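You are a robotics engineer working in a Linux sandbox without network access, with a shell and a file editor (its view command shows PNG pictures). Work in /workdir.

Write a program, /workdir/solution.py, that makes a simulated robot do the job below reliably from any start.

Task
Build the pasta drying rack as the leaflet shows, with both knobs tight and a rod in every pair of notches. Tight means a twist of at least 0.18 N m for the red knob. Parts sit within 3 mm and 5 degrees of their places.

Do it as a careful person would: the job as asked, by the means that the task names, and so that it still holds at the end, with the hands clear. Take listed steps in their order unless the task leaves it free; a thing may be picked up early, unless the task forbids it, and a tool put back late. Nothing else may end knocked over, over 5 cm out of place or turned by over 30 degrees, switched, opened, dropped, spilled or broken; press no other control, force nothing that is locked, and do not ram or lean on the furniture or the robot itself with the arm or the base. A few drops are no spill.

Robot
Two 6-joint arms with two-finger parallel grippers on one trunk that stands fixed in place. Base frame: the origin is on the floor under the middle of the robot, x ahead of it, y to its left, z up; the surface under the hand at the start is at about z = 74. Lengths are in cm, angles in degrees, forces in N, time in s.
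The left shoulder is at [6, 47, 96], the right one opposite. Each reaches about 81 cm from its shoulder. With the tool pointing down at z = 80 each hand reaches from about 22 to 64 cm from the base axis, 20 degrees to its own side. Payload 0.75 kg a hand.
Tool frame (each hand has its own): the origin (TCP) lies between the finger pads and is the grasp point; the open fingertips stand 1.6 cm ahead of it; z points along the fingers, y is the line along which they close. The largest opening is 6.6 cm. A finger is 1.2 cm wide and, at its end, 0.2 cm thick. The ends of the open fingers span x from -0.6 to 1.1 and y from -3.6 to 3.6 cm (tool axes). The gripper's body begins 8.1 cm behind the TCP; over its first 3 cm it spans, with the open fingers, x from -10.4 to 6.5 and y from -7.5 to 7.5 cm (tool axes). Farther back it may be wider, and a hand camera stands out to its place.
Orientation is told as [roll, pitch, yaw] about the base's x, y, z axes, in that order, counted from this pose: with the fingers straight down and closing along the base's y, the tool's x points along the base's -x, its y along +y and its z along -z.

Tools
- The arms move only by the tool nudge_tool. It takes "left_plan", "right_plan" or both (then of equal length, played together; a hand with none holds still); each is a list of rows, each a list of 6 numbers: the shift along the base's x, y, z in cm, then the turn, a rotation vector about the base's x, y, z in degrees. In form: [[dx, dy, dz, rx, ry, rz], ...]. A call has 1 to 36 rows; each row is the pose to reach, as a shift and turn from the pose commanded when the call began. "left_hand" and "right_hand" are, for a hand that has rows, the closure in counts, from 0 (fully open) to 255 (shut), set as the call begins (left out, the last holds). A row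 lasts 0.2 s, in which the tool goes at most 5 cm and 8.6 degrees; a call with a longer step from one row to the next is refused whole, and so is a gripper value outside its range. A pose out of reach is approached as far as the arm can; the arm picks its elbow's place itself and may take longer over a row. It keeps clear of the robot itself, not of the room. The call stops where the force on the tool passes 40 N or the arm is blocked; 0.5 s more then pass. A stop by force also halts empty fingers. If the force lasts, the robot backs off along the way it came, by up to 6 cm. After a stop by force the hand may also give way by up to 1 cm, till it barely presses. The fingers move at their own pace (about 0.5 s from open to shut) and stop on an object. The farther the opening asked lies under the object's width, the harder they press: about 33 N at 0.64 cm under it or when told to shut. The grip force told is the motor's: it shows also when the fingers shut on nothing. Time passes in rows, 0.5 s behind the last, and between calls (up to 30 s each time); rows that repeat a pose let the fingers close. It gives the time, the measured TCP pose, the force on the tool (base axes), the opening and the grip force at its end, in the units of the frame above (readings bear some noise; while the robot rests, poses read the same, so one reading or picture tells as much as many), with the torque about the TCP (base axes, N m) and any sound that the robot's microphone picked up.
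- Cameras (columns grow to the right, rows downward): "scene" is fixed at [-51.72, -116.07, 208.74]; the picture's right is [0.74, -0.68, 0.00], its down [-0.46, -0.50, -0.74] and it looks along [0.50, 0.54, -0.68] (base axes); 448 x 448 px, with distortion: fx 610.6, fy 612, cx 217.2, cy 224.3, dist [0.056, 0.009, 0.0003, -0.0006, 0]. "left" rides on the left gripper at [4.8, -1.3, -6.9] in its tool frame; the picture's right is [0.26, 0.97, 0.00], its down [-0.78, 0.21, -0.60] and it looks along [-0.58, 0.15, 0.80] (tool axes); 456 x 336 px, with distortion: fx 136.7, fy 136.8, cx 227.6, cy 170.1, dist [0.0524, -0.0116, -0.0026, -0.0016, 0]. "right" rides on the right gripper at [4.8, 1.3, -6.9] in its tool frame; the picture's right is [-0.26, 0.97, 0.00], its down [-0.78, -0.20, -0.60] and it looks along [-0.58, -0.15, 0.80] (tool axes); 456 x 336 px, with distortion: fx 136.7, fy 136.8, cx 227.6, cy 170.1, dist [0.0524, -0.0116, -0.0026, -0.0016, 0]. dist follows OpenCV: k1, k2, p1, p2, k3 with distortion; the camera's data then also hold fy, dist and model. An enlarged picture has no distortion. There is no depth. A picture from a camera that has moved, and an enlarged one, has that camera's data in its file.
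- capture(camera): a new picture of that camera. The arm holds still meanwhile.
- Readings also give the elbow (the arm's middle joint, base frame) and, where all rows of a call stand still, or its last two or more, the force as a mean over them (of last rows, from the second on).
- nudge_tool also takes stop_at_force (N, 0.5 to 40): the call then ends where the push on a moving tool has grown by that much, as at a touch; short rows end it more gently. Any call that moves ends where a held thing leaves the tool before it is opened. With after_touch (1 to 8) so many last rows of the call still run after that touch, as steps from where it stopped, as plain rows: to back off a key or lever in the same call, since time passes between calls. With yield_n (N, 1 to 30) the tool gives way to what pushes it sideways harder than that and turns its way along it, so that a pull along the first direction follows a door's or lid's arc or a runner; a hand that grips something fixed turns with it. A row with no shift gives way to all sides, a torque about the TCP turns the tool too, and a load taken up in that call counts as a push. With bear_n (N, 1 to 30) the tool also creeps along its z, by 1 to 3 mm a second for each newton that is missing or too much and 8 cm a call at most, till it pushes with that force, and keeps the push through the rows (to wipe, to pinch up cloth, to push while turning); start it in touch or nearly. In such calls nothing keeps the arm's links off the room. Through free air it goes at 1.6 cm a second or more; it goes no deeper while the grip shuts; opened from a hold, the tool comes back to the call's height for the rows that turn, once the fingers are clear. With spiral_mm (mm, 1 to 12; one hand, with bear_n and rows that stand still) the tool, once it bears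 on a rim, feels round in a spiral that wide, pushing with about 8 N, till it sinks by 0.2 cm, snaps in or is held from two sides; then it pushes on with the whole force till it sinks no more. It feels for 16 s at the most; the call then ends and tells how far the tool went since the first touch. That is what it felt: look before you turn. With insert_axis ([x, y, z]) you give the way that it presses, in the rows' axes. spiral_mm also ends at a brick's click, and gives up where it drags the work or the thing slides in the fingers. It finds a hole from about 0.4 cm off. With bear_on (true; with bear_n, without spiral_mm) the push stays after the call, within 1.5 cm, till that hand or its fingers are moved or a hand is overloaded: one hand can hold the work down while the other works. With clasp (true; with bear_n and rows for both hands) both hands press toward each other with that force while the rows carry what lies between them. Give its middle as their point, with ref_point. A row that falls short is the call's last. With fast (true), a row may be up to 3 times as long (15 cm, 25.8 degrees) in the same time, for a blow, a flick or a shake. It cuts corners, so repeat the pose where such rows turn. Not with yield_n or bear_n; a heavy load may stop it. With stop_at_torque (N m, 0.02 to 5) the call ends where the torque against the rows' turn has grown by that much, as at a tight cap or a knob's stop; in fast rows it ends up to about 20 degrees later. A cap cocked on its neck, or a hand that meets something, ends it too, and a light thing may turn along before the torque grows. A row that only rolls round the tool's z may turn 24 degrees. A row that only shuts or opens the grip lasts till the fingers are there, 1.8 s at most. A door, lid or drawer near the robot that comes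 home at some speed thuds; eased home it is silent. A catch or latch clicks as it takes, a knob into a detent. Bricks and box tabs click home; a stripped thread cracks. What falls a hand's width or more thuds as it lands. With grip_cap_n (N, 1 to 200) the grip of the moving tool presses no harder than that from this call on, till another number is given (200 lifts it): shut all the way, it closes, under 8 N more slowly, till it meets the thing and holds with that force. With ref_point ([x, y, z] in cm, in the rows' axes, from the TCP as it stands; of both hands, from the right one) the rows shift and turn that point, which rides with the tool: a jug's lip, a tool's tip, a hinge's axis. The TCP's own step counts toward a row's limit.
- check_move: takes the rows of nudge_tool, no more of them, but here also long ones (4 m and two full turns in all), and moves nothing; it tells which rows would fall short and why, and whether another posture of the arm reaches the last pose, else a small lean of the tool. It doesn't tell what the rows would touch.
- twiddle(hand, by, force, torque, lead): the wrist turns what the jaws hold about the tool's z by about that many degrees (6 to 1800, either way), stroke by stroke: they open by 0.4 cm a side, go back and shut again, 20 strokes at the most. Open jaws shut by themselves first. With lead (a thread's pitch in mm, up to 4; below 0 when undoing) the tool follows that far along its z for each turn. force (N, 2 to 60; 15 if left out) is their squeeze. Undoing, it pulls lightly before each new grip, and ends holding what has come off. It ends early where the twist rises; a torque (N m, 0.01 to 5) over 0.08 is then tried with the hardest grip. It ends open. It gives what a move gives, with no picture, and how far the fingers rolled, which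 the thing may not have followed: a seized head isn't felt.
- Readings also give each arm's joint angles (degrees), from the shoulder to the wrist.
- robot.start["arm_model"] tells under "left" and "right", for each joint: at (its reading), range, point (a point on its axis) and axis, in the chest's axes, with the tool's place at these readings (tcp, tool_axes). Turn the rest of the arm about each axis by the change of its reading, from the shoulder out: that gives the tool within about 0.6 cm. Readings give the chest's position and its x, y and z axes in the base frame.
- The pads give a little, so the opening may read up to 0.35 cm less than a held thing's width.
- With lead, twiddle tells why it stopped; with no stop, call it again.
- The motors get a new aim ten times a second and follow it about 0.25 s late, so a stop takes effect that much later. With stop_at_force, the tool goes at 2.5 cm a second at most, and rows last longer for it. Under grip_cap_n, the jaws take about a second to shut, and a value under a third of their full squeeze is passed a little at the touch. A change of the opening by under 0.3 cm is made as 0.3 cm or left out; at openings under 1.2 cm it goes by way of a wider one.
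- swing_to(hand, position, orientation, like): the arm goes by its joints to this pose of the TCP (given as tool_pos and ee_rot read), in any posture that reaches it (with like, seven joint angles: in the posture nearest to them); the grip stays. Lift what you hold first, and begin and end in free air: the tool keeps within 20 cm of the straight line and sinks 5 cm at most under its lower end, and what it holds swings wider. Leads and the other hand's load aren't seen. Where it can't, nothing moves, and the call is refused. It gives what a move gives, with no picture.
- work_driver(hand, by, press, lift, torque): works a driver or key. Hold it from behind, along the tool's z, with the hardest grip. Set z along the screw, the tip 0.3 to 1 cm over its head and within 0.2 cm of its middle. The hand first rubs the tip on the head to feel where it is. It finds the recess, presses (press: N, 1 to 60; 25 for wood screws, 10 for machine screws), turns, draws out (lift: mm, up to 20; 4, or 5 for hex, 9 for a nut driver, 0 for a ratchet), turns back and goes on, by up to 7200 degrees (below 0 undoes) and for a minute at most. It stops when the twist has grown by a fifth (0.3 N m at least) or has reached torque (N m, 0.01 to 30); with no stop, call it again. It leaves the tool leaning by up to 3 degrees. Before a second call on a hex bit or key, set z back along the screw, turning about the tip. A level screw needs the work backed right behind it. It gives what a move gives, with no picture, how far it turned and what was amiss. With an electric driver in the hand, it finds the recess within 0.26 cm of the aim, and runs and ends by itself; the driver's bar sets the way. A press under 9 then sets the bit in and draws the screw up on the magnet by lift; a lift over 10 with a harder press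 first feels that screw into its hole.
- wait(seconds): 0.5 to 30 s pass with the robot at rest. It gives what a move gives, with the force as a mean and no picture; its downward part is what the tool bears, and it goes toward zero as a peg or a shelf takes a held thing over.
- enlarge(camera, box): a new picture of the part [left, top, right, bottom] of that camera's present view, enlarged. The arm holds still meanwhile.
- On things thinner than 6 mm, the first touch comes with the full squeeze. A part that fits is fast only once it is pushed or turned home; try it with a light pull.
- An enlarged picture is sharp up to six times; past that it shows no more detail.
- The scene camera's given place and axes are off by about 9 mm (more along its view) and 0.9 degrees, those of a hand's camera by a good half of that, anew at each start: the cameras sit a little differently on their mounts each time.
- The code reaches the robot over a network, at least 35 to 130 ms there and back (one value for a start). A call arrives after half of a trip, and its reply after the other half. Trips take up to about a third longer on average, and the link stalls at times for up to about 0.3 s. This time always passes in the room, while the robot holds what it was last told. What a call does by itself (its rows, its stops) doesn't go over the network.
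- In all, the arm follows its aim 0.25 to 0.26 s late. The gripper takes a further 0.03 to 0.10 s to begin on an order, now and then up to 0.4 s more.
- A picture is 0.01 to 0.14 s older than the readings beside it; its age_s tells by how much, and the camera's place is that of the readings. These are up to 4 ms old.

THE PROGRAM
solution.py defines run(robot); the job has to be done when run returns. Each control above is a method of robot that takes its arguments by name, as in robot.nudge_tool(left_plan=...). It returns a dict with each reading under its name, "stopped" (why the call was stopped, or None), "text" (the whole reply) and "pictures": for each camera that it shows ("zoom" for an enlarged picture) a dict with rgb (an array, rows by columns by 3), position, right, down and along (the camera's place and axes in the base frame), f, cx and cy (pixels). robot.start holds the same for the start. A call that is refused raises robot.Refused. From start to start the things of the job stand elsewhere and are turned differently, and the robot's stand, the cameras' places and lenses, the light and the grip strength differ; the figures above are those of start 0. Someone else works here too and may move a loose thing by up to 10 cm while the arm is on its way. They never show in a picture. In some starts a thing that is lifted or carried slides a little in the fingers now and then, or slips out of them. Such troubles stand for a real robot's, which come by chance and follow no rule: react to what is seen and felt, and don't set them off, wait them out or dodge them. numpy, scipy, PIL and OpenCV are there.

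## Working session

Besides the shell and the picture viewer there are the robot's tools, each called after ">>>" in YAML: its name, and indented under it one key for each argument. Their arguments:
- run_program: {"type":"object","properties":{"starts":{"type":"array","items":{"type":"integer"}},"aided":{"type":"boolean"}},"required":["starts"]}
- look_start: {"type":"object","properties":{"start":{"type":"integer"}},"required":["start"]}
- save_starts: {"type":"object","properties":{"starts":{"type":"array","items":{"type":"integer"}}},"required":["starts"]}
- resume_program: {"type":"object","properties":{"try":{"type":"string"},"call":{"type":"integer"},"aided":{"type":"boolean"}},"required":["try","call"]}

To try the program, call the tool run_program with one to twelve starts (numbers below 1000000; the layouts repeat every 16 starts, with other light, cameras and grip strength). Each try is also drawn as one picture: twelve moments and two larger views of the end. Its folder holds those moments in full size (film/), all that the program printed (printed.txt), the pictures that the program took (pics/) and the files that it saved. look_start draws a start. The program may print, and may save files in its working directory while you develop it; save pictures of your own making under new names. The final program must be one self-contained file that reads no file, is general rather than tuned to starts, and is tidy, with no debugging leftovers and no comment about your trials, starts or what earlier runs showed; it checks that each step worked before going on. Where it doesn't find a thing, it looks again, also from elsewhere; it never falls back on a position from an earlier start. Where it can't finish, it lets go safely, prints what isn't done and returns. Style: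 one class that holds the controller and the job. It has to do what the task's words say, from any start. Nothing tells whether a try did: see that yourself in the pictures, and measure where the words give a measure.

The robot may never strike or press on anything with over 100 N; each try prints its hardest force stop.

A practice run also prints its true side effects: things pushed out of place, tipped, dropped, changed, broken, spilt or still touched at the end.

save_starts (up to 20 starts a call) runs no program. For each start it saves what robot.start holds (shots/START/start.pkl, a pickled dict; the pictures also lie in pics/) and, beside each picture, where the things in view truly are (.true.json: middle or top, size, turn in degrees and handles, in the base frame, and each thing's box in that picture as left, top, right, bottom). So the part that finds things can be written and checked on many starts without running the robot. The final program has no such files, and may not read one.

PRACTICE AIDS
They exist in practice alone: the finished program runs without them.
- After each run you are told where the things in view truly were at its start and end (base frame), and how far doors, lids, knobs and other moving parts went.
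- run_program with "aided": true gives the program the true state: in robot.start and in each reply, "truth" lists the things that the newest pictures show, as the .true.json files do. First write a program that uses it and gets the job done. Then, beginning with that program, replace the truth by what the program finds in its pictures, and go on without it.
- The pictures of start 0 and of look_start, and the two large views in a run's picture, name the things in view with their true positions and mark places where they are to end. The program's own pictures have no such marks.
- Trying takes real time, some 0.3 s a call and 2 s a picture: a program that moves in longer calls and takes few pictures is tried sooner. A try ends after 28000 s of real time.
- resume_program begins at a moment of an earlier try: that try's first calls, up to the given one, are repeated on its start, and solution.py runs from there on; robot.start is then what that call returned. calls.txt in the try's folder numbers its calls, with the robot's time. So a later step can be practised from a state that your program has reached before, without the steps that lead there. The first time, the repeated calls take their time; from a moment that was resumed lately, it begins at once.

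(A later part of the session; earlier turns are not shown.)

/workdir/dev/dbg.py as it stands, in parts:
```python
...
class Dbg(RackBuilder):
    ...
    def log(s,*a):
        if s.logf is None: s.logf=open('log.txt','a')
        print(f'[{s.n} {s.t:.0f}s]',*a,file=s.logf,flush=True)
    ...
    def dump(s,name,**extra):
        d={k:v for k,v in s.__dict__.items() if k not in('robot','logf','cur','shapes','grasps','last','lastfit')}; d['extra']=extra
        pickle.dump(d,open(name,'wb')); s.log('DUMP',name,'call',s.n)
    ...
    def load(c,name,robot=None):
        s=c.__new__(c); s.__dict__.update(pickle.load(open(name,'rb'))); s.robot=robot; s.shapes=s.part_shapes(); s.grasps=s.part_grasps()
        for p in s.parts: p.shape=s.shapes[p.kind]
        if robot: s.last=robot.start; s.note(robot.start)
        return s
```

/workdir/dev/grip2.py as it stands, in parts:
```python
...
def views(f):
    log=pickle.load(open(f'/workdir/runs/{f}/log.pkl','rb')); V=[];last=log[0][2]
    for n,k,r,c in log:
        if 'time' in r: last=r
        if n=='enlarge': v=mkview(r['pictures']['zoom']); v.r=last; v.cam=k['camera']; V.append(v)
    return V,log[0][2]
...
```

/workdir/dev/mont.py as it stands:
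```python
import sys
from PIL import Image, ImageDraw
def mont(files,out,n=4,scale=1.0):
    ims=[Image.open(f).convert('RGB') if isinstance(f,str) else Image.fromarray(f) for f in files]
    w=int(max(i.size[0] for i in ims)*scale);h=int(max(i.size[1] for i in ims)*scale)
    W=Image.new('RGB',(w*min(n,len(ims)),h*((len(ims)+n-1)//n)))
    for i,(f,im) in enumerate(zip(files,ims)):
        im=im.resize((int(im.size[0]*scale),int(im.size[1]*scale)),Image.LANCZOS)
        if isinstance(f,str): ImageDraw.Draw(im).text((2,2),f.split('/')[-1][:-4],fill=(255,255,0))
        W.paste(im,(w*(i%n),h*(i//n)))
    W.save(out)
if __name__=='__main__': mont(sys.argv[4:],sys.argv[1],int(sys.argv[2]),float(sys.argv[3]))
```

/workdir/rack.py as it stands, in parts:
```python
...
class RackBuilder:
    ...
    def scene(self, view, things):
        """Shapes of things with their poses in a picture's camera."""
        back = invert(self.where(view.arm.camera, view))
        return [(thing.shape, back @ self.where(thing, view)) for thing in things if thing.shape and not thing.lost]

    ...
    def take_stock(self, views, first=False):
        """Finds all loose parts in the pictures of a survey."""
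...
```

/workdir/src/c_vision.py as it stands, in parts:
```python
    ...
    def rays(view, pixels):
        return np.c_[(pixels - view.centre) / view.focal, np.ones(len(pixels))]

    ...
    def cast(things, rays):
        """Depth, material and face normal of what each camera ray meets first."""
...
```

View /workdir/pics/m1.png

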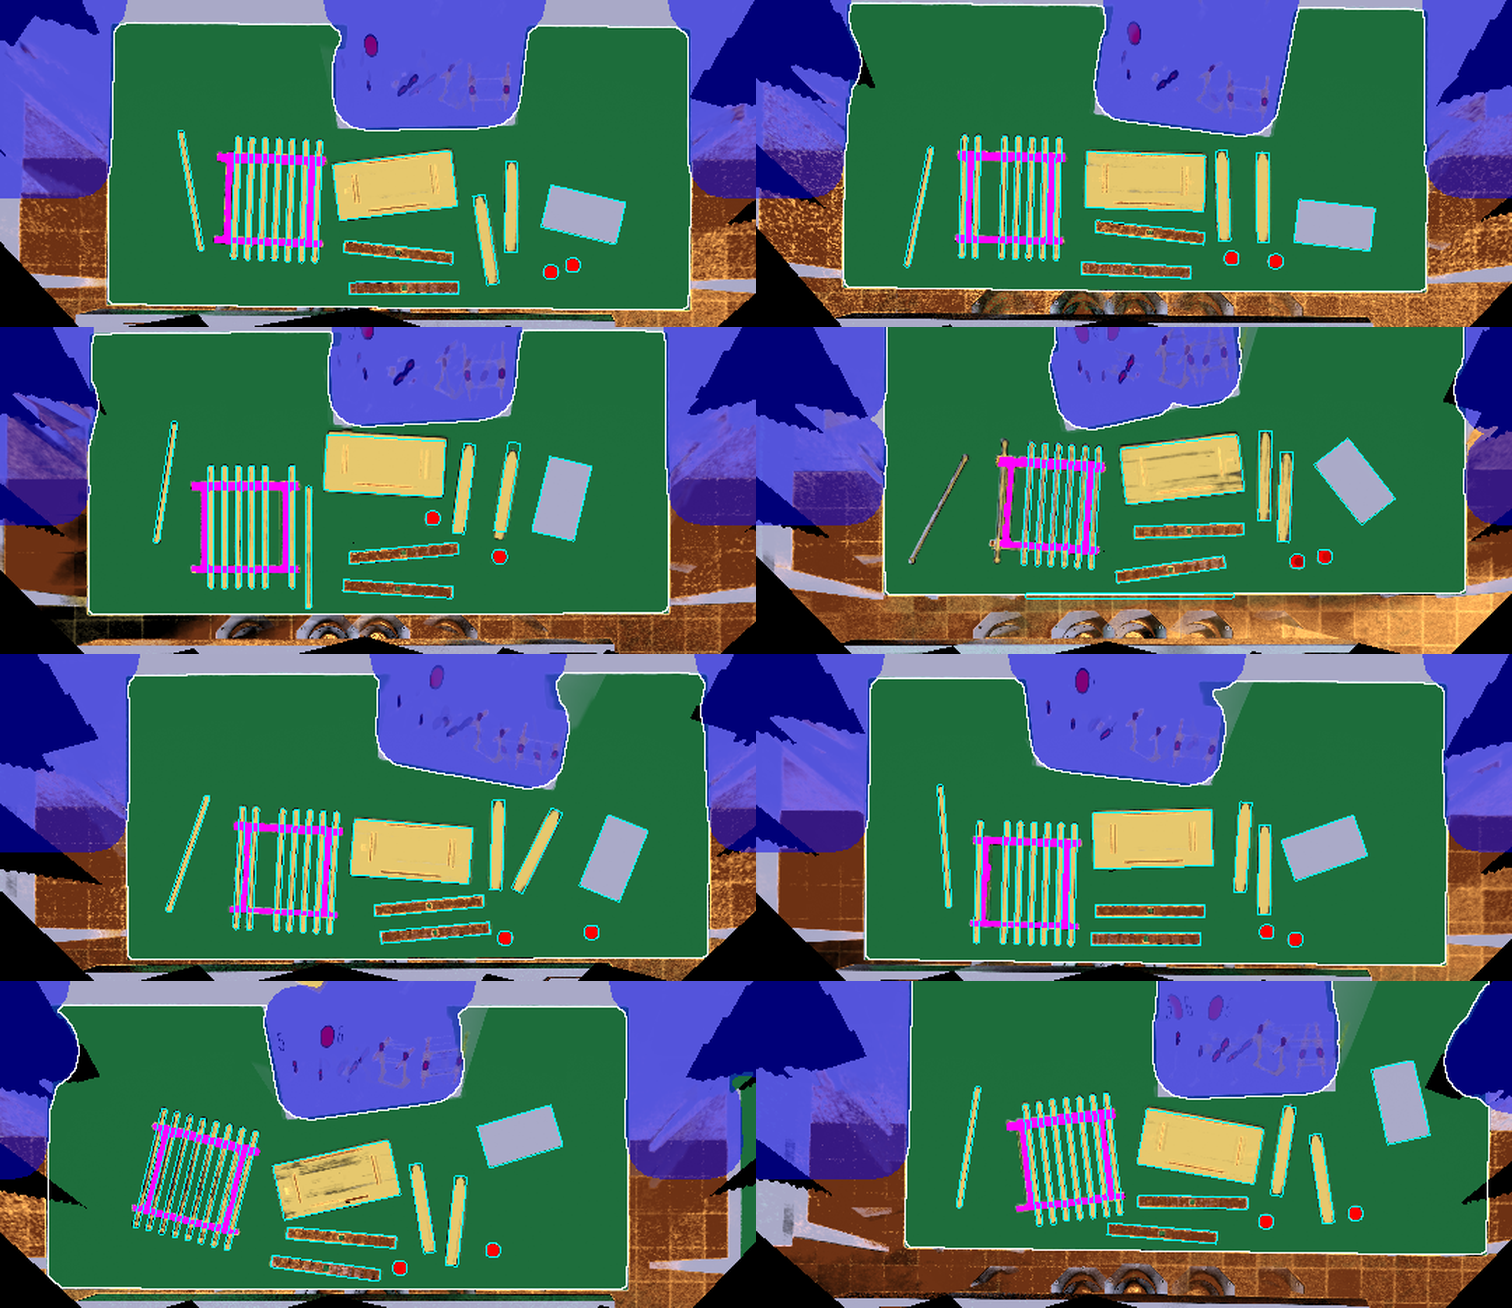

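```bash
cd /workdir/dev; cat > col2.py <<'E'
from dbg import *
from mont import mont
D=[];ims=[]
for s in range(8):
    os.chdir(f'/workdir/runs/009_start{s}'); b=Dbg.load('survey.pkl'); b.logf=open('tdet.txt','w'); views=b.extra['views']; b.take_stock(views,True); b.dump('stock.pkl',views=views)
    for a in b.arms:
        C={k:[] for k in(0,1,2,3,4)}
        for v in views:
            if v.arm is not a: continue
            r,c=np.mgrid[:v.size[1]:2,:v.size[0]:2]; m=b.cast(b.scene(v,b.things),b.rays(v,np.c_[c.ravel(),r.ravel()]))[1].reshape(r.shape)
            for k in C: C[k].append(v.image[::2,::2][cv2.erode((m==k).astype(np.uint8),np.ones((3,3)))>0])
        out=''
        for k in C:
            c=np.vstack(C[k])+4
            if len(c)<20: out+=' '*19+'|'; continue
            f=np.c_[np.log(c[:,0]/c[:,1])-a.green[0]-.27,np.log(c[:,2]/c[:,1])-a.green[1]-.15,np.log(c.mean(1)/a.green[2])]; out+='%6.2f%6.2f%6.2f |'%tuple(np.median(f,0)); D.append((k,f[np.random.default_rng(0).integers(len(f),size=300)]))
        print(s,a.name[0],'%6.2f%6.2f%4.0f |'%a.green,out)
    if s in(3,6): ims+=[views[i].image.astype(np.uint8) for i in(0,2,4)]
mont(ims,'/workdir/pics/m1.png',3,1)
im=np.full((700,1400,3),255,np.uint8)
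for k,f in D:
    for p in f:
        col=[(200,160,0),(120,50,0),(255,0,0),(0,0,255),(0,0,0)][k]
        cv2.circle(im,(int(200+p[0]*500),int(200-p[1]*500)),1,col,-1); cv2.circle(im,(int(900+p[0]*500),int(200-p[2]*250)),1,col,-1)
for x in(200,900): cv2.line(im,(x,0),(x,700),(0,200,0))
cv2.line(im,(0,200),(1400,200),(0,200,0)); mont([im],'/workdir/pics/m2.png',1,0.8)
E
python3 col2.py
```

```text
0 r  -0.23 -0.15 115 |   0.11 -0.33  0.32 |  0.18 -0.16 -0.40 |  0.74 -0.09  0.03 | -0.04 -0.01  0.48 | -0.02 -0.09 -0.98 |
0 l  -0.25 -0.13 106 |   0.12 -0.32  0.47 |  0.21 -0.19 -0.27 |                   |                   | -0.02 -0.08 -0.86 |
1 r  -0.28 -0.13 127 |   0.11 -0.32  0.41 |  0.19 -0.17 -0.26 |  0.73 -0.09  0.04 | -0.03 -0.02  0.44 | -0.02 -0.09 -0.92 |
1 l  -0.30 -0.13  98 |   0.12 -0.31  0.38 |  0.24 -0.21 -0.39 |                   |                   | -0.02 -0.09 -1.00 |
2 r  -0.24 -0.18 110 |   0.14 -0.34  0.36 |  0.22 -0.18 -0.40 |  0.82 -0.12 -0.06 | -0.01 -0.04  0.34 |  0.01 -0.10 -0.93 |
2 l  -0.24 -0.14 106 |   0.12 -0.32  0.42 |  0.20 -0.19 -0.28 |  0.80 -0.13  0.07 |                   |  0.01 -0.10 -0.81 |
3 r  -0.20 -0.18 130 |   0.12 -0.32  0.33 |  0.20 -0.18 -0.36 |  0.70 -0.10 -0.03 | -0.04 -0.04  0.40 | -0.01 -0.12 -0.96 |
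3 l  -0.21 -0.22 129 |   0.10 -0.28  0.29 |  0.19 -0.16 -0.48 |                   |                   | -0.03 -0.08 -1.05 |
4 r  -0.21 -0.20  96 |   0.12 -0.33  0.52 |  0.20 -0.18 -0.26 |  0.65 -0.06  0.11 | -0.04 -0.00  0.67 | -0.01 -0.10 -0.81 |
4 l  -0.26 -0.18  99 |   0.13 -0.32  0.46 |  0.21 -0.17 -0.35 |                   |                   | -0.02 -0.08 -0.90 |
5 r  -0.25 -0.15 124 |   0.11 -0.33  0.33 |  0.19 -0.17 -0.51 |  0.65 -0.07 -0.07 | -0.03 -0.02  0.44 | -0.03 -0.07 -0.88 |
5 l  -0.31 -0.14  99 |   0.12 -0.31  0.47 |  0.22 -0.17 -0.32 |                   |                   | -0.03 -0.03 -0.74 |
6 r  -0.27 -0.11 111 |   0.12 -0.32  0.37 |  0.19 -0.16 -0.34 |  0.73 -0.08 -0.00 | -0.02 -0.05  0.28 | -0.02 -0.07 -0.93 |
6 l  -0.26 -0.11 154 |   0.10 -0.32  0.33 |  0.18 -0.17 -0.43 |  0.55 -0.08 -0.15 |                   | -0.04 -0.08 -0.90 |
7 r  -0.26 -0.09 123 |   0.13 -0.32  0.37 |  0.20 -0.16 -0.32 |  0.73 -0.09 -0.00 | -0.02 -0.05  0.29 | -0.01 -0.08 -0.96 |
7 l  -0.30 -0.07 121 |   0.14 -0.31  0.32 |  0.24 -0.20 -0.46 |                   |                   |  0.01 -0.07 -1.03 |
```

View /workdir/pics/m1.png

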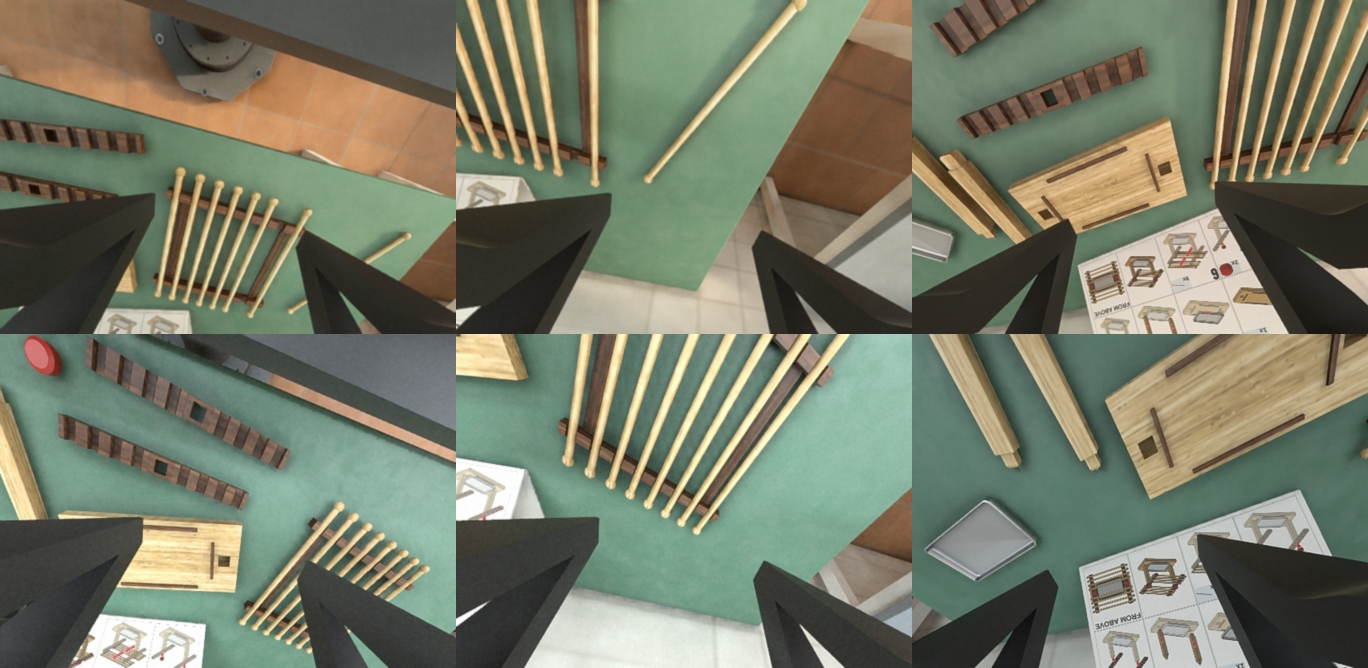

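View /workdir/pics/m2.png

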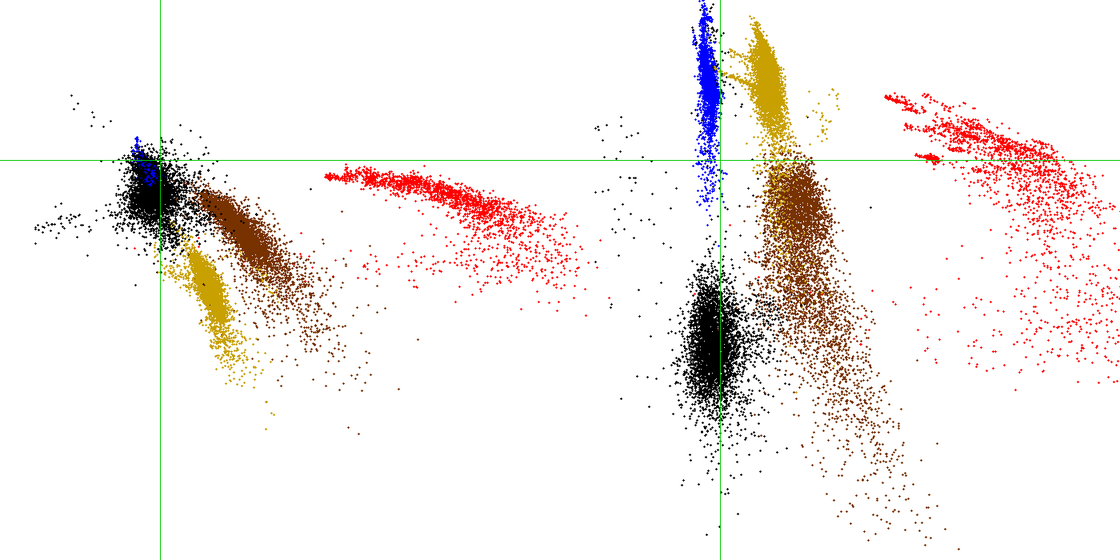

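```bash
cd /workdir; ls; wc -l src/*.py dev/*.py
```

```text
__pycache__
dev
pics
rack.py
runs
shots
solution.py
src
start0
tab.py
  128 src/a_head.py
   26 src/b_init.py
   68 src/b_models.py
  180 src/c_vision.py
   38 src/d_kin.py
  129 src/e_state.py
  104 src/f_motion.py
  157 src/g_plan.py
  135 src/h_survey.py
    2 src/i_grasp.py
    3 dev/build.py
   24 dev/col.py
   26 dev/col2.py
   52 dev/dbg.py
   31 dev/dims.py
   20 dev/dims2.py
   40 dev/dims3.py
   23 dev/err1.py
   29 dev/err2.py
   32 dev/fric.py
   26 dev/grip.py
   32 dev/grip2.py
   26 dev/kin1.py
   76 dev/lib0.py
   12 dev/mont.py
   14 dev/sag.py
   26 dev/tdet.py
   23 dev/util.py
  132 dev/vis0.py
 1614 total
```

```bash
cd /workdir; cat src/a_head.py src/b_init.py src/b_models.py
```

```text
"""Builds the pasta drying rack: tray, uprights, bearers, knobs and rods, in the leaflet's order.

Every part has a small 3-D model whose edges are fitted to the hand cameras' pictures. One Kalman
filter holds the poses of the parts together with the joint offsets and camera mounts of both arms,
so the arms calibrate themselves while they work. Lengths are in cm, angles in radians unless named
otherwise, and a pose is a 4x4 matrix.
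"""
from types import SimpleNamespace

import cv2
import numpy as np
from scipy.sparse.csgraph import shortest_path
from scipy.spatial.transform import Rotation

HANDS = ("right", "left")
TABLE_Z, PLATFORM_X, PLATFORM_Z = 74.0, 16.5, 83.5
SHOULDER = {"right": np.array([6.0, -47.0, 96.0]), "left": np.array([6.0, 47.0, 96.0])}
UPPER_ARM, FOREARM, HAND, ELBOW_BEND = np.hypot(30, 5.955), 30.0, 20.0, np.arctan2(5.955, 30)
JOINT_LIMITS = np.radians([[-100, -60, 2, -172, -102, -172], [100, 69, 172, 172, 123, 172]])
JOINT_SIGNS = {"right": np.ones(6), "left": np.array([-1, 1, 1, -1, 1, -1])}
JOINT_STICTION = np.radians([0.12, 0.73, 0.34, 0.12, 0.2, 0.15])
JOINT_STIFFNESS = 100 * np.array([43, 265, 300, 10, 37, 10.0])  # N cm per radian
TOOL_DOWN = np.diag([-1.0, 1.0, -1.0, 1.0])
MAX_OPENING = 6.6
FINGERTIP = np.array([0.3, 0.0, 1.46])
PICTURE = np.array([456, 336])
CELL = 1 / 3
MAP_X, MAP_Y = np.meshgrid(np.arange(14, 92, CELL), np.arange(-95, 85, CELL), indexing="ij")

PINE, WALNUT, RED, STEEL, BLACK, ANY, GREEN = range(7)

BASE_TOP, SOCKET_X, SOCKET_HALF = 2.6, 11.5, 1.03
POST_LENGTH, FOOT_TENON, HEAD_TENON, STUD = 17.0, 2.0, 1.8, 0.72
BEARER_TOP, NOTCH_FLOOR, NOTCH_HALF = 1.8, 0.9, 0.65
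NOTCHES = (-11.6, -8.8, -6.0, -3.2, 3.2, 6.0, 8.8, 11.6)
ROD_RADIUS, BEAD_RADIUS, BEAD_Z = 0.5, 0.74, 13.87

# Rough hulls for keeping clear: the corners of a box, and a radius round it.
HULLS = {"base": ((-14, -6.5, 0), (14, 6.5, 2.9), 0.0), "tray": ((-9, -5, 0), (9, 5, 1.8), 0.0),
         "upright": ((-1.3, -1.3, -2), (1.3, 1.3, 19.2), 0.0), "bearer": ((-12.9, -1.3, 0), (12.9, 1.3, 1.8), 0.0),
         "knob": ((-0.4, -0.4, 1.1), (0.4, 0.4, 1.1), 1.15), "rod": ((0, 0, -14), (0, 0, 14), 0.55)}
PART_COUNTS = {"base": 1, "tray": 1, "upright": 2, "bearer": 2, "knob": 2, "rod": 8}


def shift(x=0.0, y=0.0, z=0.0):
    """Pose(s) of a pure translation."""
    place = np.stack(np.broadcast_arrays(x, y, z), -1)
    pose = np.tile(np.eye(4), place.shape[:-1] + (1, 1))
    pose[..., :3, 3] = place
    return pose


def turn(axis, angle):
    """Pose(s) of a rotation about the x, y or z axis."""
    i, j = {"x": (1, 2), "y": (2, 0), "z": (0, 1)}[axis]
    pose = np.tile(np.eye(4), np.shape(angle) + (1, 1))
    pose[..., i, i] = pose[..., j, j] = np.cos(angle)
    pose[..., j, i] = np.sin(angle)
    pose[..., i, j] = -np.sin(angle)
    return pose


def spin(axis, degrees):
    return turn(axis, np.radians(degrees))


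def invert(pose):
    return np.linalg.inv(pose)


def carry(pose, points):
    """Points of a frame, told in the frame that the pose(s) are given in."""
    return points @ np.swapaxes(pose[..., :3, :3], -1, -2) + pose[..., None, :3, 3]


def to_pose(twist):
    """Pose from a shift and a rotation vector."""
    pose = shift(*twist[:3])
    pose[:3, :3] = cv2.Rodrigues(np.array(twist[3:], float))[0]
    return pose


def to_twist(pose):
    return np.r_[pose[:3, 3], Rotation.from_matrix(pose[:3, :3]).as_rotvec()]


def gap(start, end):
    """Shift and turn, in the base's axes, that lead from one pose to another."""
    return np.r_[end[:3, 3] - start[:3, 3], Rotation.from_matrix(end[:3, :3] @ start[:3, :3].T).as_rotvec()]


def advance(pose, step):
    """The pose after a shift and turn given in the base's axes."""
    moved = to_pose(step) @ pose
    moved[:3, 3] = pose[:3, 3] + step[:3]
    return moved


def adjoint(pose):
    """Matrix that takes a small twist from a frame to its parent frame."""
    matrix = np.zeros((6, 6))
    matrix[:3, :3] = matrix[3:, 3:] = pose[:3, :3]
    matrix[:3, 3:] = np.cross(pose[:3, 3], pose[:3, :3].T).T
    return matrix


def variance(shifts, degrees):
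    """Covariance of a twist from the standard deviations of its shifts and turns."""
    return np.diag(np.r_[np.broadcast_to(shifts, 3), np.radians(np.broadcast_to(degrees, 3))] ** 2)


def upright_tool(x, y, z, yaw=0.0, lean=0.0):
    """Pose(s) of a tool that points down, turned by `yaw` and leaning forward by `lean` degrees."""
    return shift(x, y, z) @ spin("z", yaw) @ spin("y", -np.asarray(lean)) @ TOOL_DOWN


def ramp(value, zero, one):
    return np.clip((value - zero) / (one - zero), 0, 1)


# How each part shows from above: material, half length, half width, and the ways it can lie on the table.
LYING = {"base": (PINE, 14, 6.5, [np.eye(4)]), "tray": (STEEL, 9, 5, [np.eye(4)]),
         "upright": (PINE, 10.3, 1.3, [shift(z=1.3) @ spin("y", a) @ shift(z=-8.3) for a in (90, -90)]),
         "bearer": (WALNUT, 12.9, 1.3, [np.eye(4)]),
         "knob": (RED, 1.4, 1.4, [np.eye(4)]),
         "rod": (PINE, 14.6, 0.5, [shift(z=1.3) @ spin("y", 90)])}


class RackBuilder:
    """Finds the parts, plans and drives both arms, and does the job."""

    def __init__(self, robot):
        self.robot = robot
        self.random = np.random.default_rng(1)
        self.shapes = self.part_shapes()
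        self.grasps = self.part_grasps()
        self.things, self.cov = [], np.zeros((0, 0))
        self.right, self.left = self.arms = [self.add(name, "arm") for name in HANDS]
        for arm in self.arms:
            arm.bias, arm.lag, arm.trim, arm.load = np.zeros(6), np.zeros(6), np.zeros(6), None
            arm.green = (-0.27, -0.15, 105.0)
            self.cov[arm.slot, arm.slot] = np.diag(np.radians([0.7, 0.3, 0.3, 2.2, 2.2, 2.2]) ** 2)
        self.note(robot.start)
        for arm in self.arms:
            arm.aim = arm.joints + self.sag(arm, arm.joints)
            picture = robot.start["pictures"][arm.name]
            axes = Rotation.from_matrix(np.column_stack([picture[key] for key in ("right", "down", "along")]))
            place = to_pose(np.r_[picture["position"], axes.as_rotvec()])
            arm.lens = SimpleNamespace(focal=picture["f"], centre=np.array([picture["cx"], picture["cy"]]))
            arm.camera = self.add(f"{arm.name} camera", "camera")
            self.put(arm.camera, arm, invert(self.where(arm)) @ place, 0.4, 0.6)
        self.parts = [self.add(f"{kind} {i + 1}", kind) for kind, count in PART_COUNTS.items() for i in range(count)]
        self.table = self.to_rest = self.to_leaflet = None

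    # ------------------------------------------------------------------ models of the parts

    @staticmethod
    def block(x, y, z, material, top=None, drawn=True):
        """A box, or with `top` (x and y at the second z) a tapered one. A lone number means +-."""
        x, y, z, top_x, top_y = [(-v, v) if np.isscalar(v) else v for v in (x, y, z, *(top or (x, y)))]
        corners = [[[(a, b, c) for a in xs] for b in ys] for xs, ys, c in ((x, y, z[0]), (top_x, top_y, z[1]))]
        return np.array(corners, float), material, drawn

    @staticmethod
    def shape(blocks=(), cylinders=(), balls=()):
        """Bounding planes and edge points of blocks, with cylinders and balls on the z axis."""
        normals, offsets, points, steps = [], [], [np.zeros((0, 3))], [np.zeros((0, 3))]
        for corners, _, drawn in blocks:
            for axis in range(3):
                faces = np.moveaxis(corners, axis, 0)
                for face in faces:
                    normal = np.cross(face[1, 1] - face[0, 0], face[1, 0] - face[0, 1])
                    normal *= np.sign(normal @ (face.mean((0, 1)) - corners.mean((0, 1, 2)))) / np.linalg.norm(normal)
                    normals.append(normal)
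                    offsets.append(normal @ face[0, 0])
                for start, end in zip(faces[0].reshape(4, 3), faces[1].reshape(4, 3)):
                    count = int(np.linalg.norm(end - start) / 0.15)
                    if drawn and count > 1:
                        points.append(start + (end - start) * np.arange(1, count)[:, None] / count)
                        steps.append(np.tile((end - start) / count, (count - 1, 1)))
        extent = [corners.reshape(-1, 3) for corners, _, _ in blocks]
        extent += [[(-r, -r, z0), (r, r, z1)] for z0, z1, r, _ in cylinders]
        extent += [[(-r, -r, z - r), (r, r, z + r)] for z, r, _ in balls]
        extent = np.vstack(extent)
        return SimpleNamespace(normals=np.array(normals), offsets=np.array(offsets), cylinders=cylinders, balls=balls,
                               materials=np.array([b[1] for b in blocks]), points=np.vstack(points),
                               steps=np.vstack(steps), low=extent.min(0), high=extent.max(0))

    def part_shapes(self):
        block = self.block
        inner, outer, board, rail = SOCKET_X - SOCKET_HALF, SOCKET_X + SOCKET_HALF, (0, BASE_TOP), (BASE_TOP, 3.05)
        base = [block(inner, 6.5, board, PINE)]
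        walls = [0.83, *np.add.outer(NOTCHES[4:], (-NOTCH_HALF, NOTCH_HALF)).ravel(), 12.9]
        bearer = []
        for s in (-1, 1):
            base += [block((s * outer, s * 14), 6.5, board, PINE),
                     block((inner, outer), (s * SOCKET_HALF, s * 6.5), board, PINE),
                     block((-inner, -outer), (s * SOCKET_HALF, s * 6.5), board, PINE),
                     block((s * inner, s * outer), SOCKET_HALF, (0, 0.5), PINE, drawn=False),
                     block((s * 9.15, s * 9.75), 3.5, rail, WALNUT), block(7, (s * 5.15, s * 5.75), rail, WALNUT)]
            bearer += [block(walls[0], (s * walls[0], s * 1.3), (0, BEARER_TOP), WALNUT)]
            bearer += [block((s * a, s * b), 1.3, (0, NOTCH_FLOOR if i % 2 else BEARER_TOP), WALNUT)
                       for i, (a, b) in enumerate(zip(walls, walls[1:]))]
        head = POST_LENGTH + HEAD_TENON
        upright = [block(1.29, 1.29, (0, POST_LENGTH), PINE), block(1, 1, (0, 0.2 - FOOT_TENON), PINE),
                   block(1, 1, (0.2 - FOOT_TENON, -FOOT_TENON), PINE, top=(0.85, 0.85)),
                   block(0.8, 0.8, (POST_LENGTH, head - 0.2), PINE),
                   block(0.8, 0.8, (head - 0.2, head), PINE, top=(0.65, 0.65))]
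        tray = [block(9.02, 5.02, (1.779, 1.78), STEEL), block(8.9, 4.9, (0, 1.77), ANY, drawn=False)]
        return {"base": self.shape(base), "tray": self.shape(tray), "bearer": self.shape(bearer),
                "upright": self.shape(upright, [(head, head + STUD, 0.24, STEEL)]),
                "knob": self.shape(cylinders=[(0, 1.8, 1.5, RED), (1.8, 2.2, 1.1, RED)]),
                "rod": self.shape(cylinders=[(-BEAD_Z, BEAD_Z, ROD_RADIUS, PINE)],
                                  balls=[(-BEAD_Z, BEAD_RADIUS, PINE), (BEAD_Z, BEAD_RADIUS, PINE)])}

    def finger_shape(self, opening):
        """Both fingers as tapered blocks, from sections of (z, x span, y span beyond the opening)."""
        sections = [(1.46, (-0.2, 0.79), (0, 0.16)), (-2.0, (-1.47, 1.44), (0.34, 1.73)),
                    (-3.4, (-2.1, 1.8), (0.4, 2.4)), (-5.0, (-3.2, 2.7), (0.5, 2.7)), (-8.0, (-3.2, 2.7), (0.5, 2.7))]
        return self.shape([self.block(x0, s * (opening / 2 + np.array(y0)), (z0, z1), BLACK, drawn=z0 > 0,
                                      top=(x1, s * (opening / 2 + np.array(y1))))
                           for (z0, x0, y0), (z1, x1, y1) in zip(sections, sections[1:]) for s in (-1, 1)])
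```

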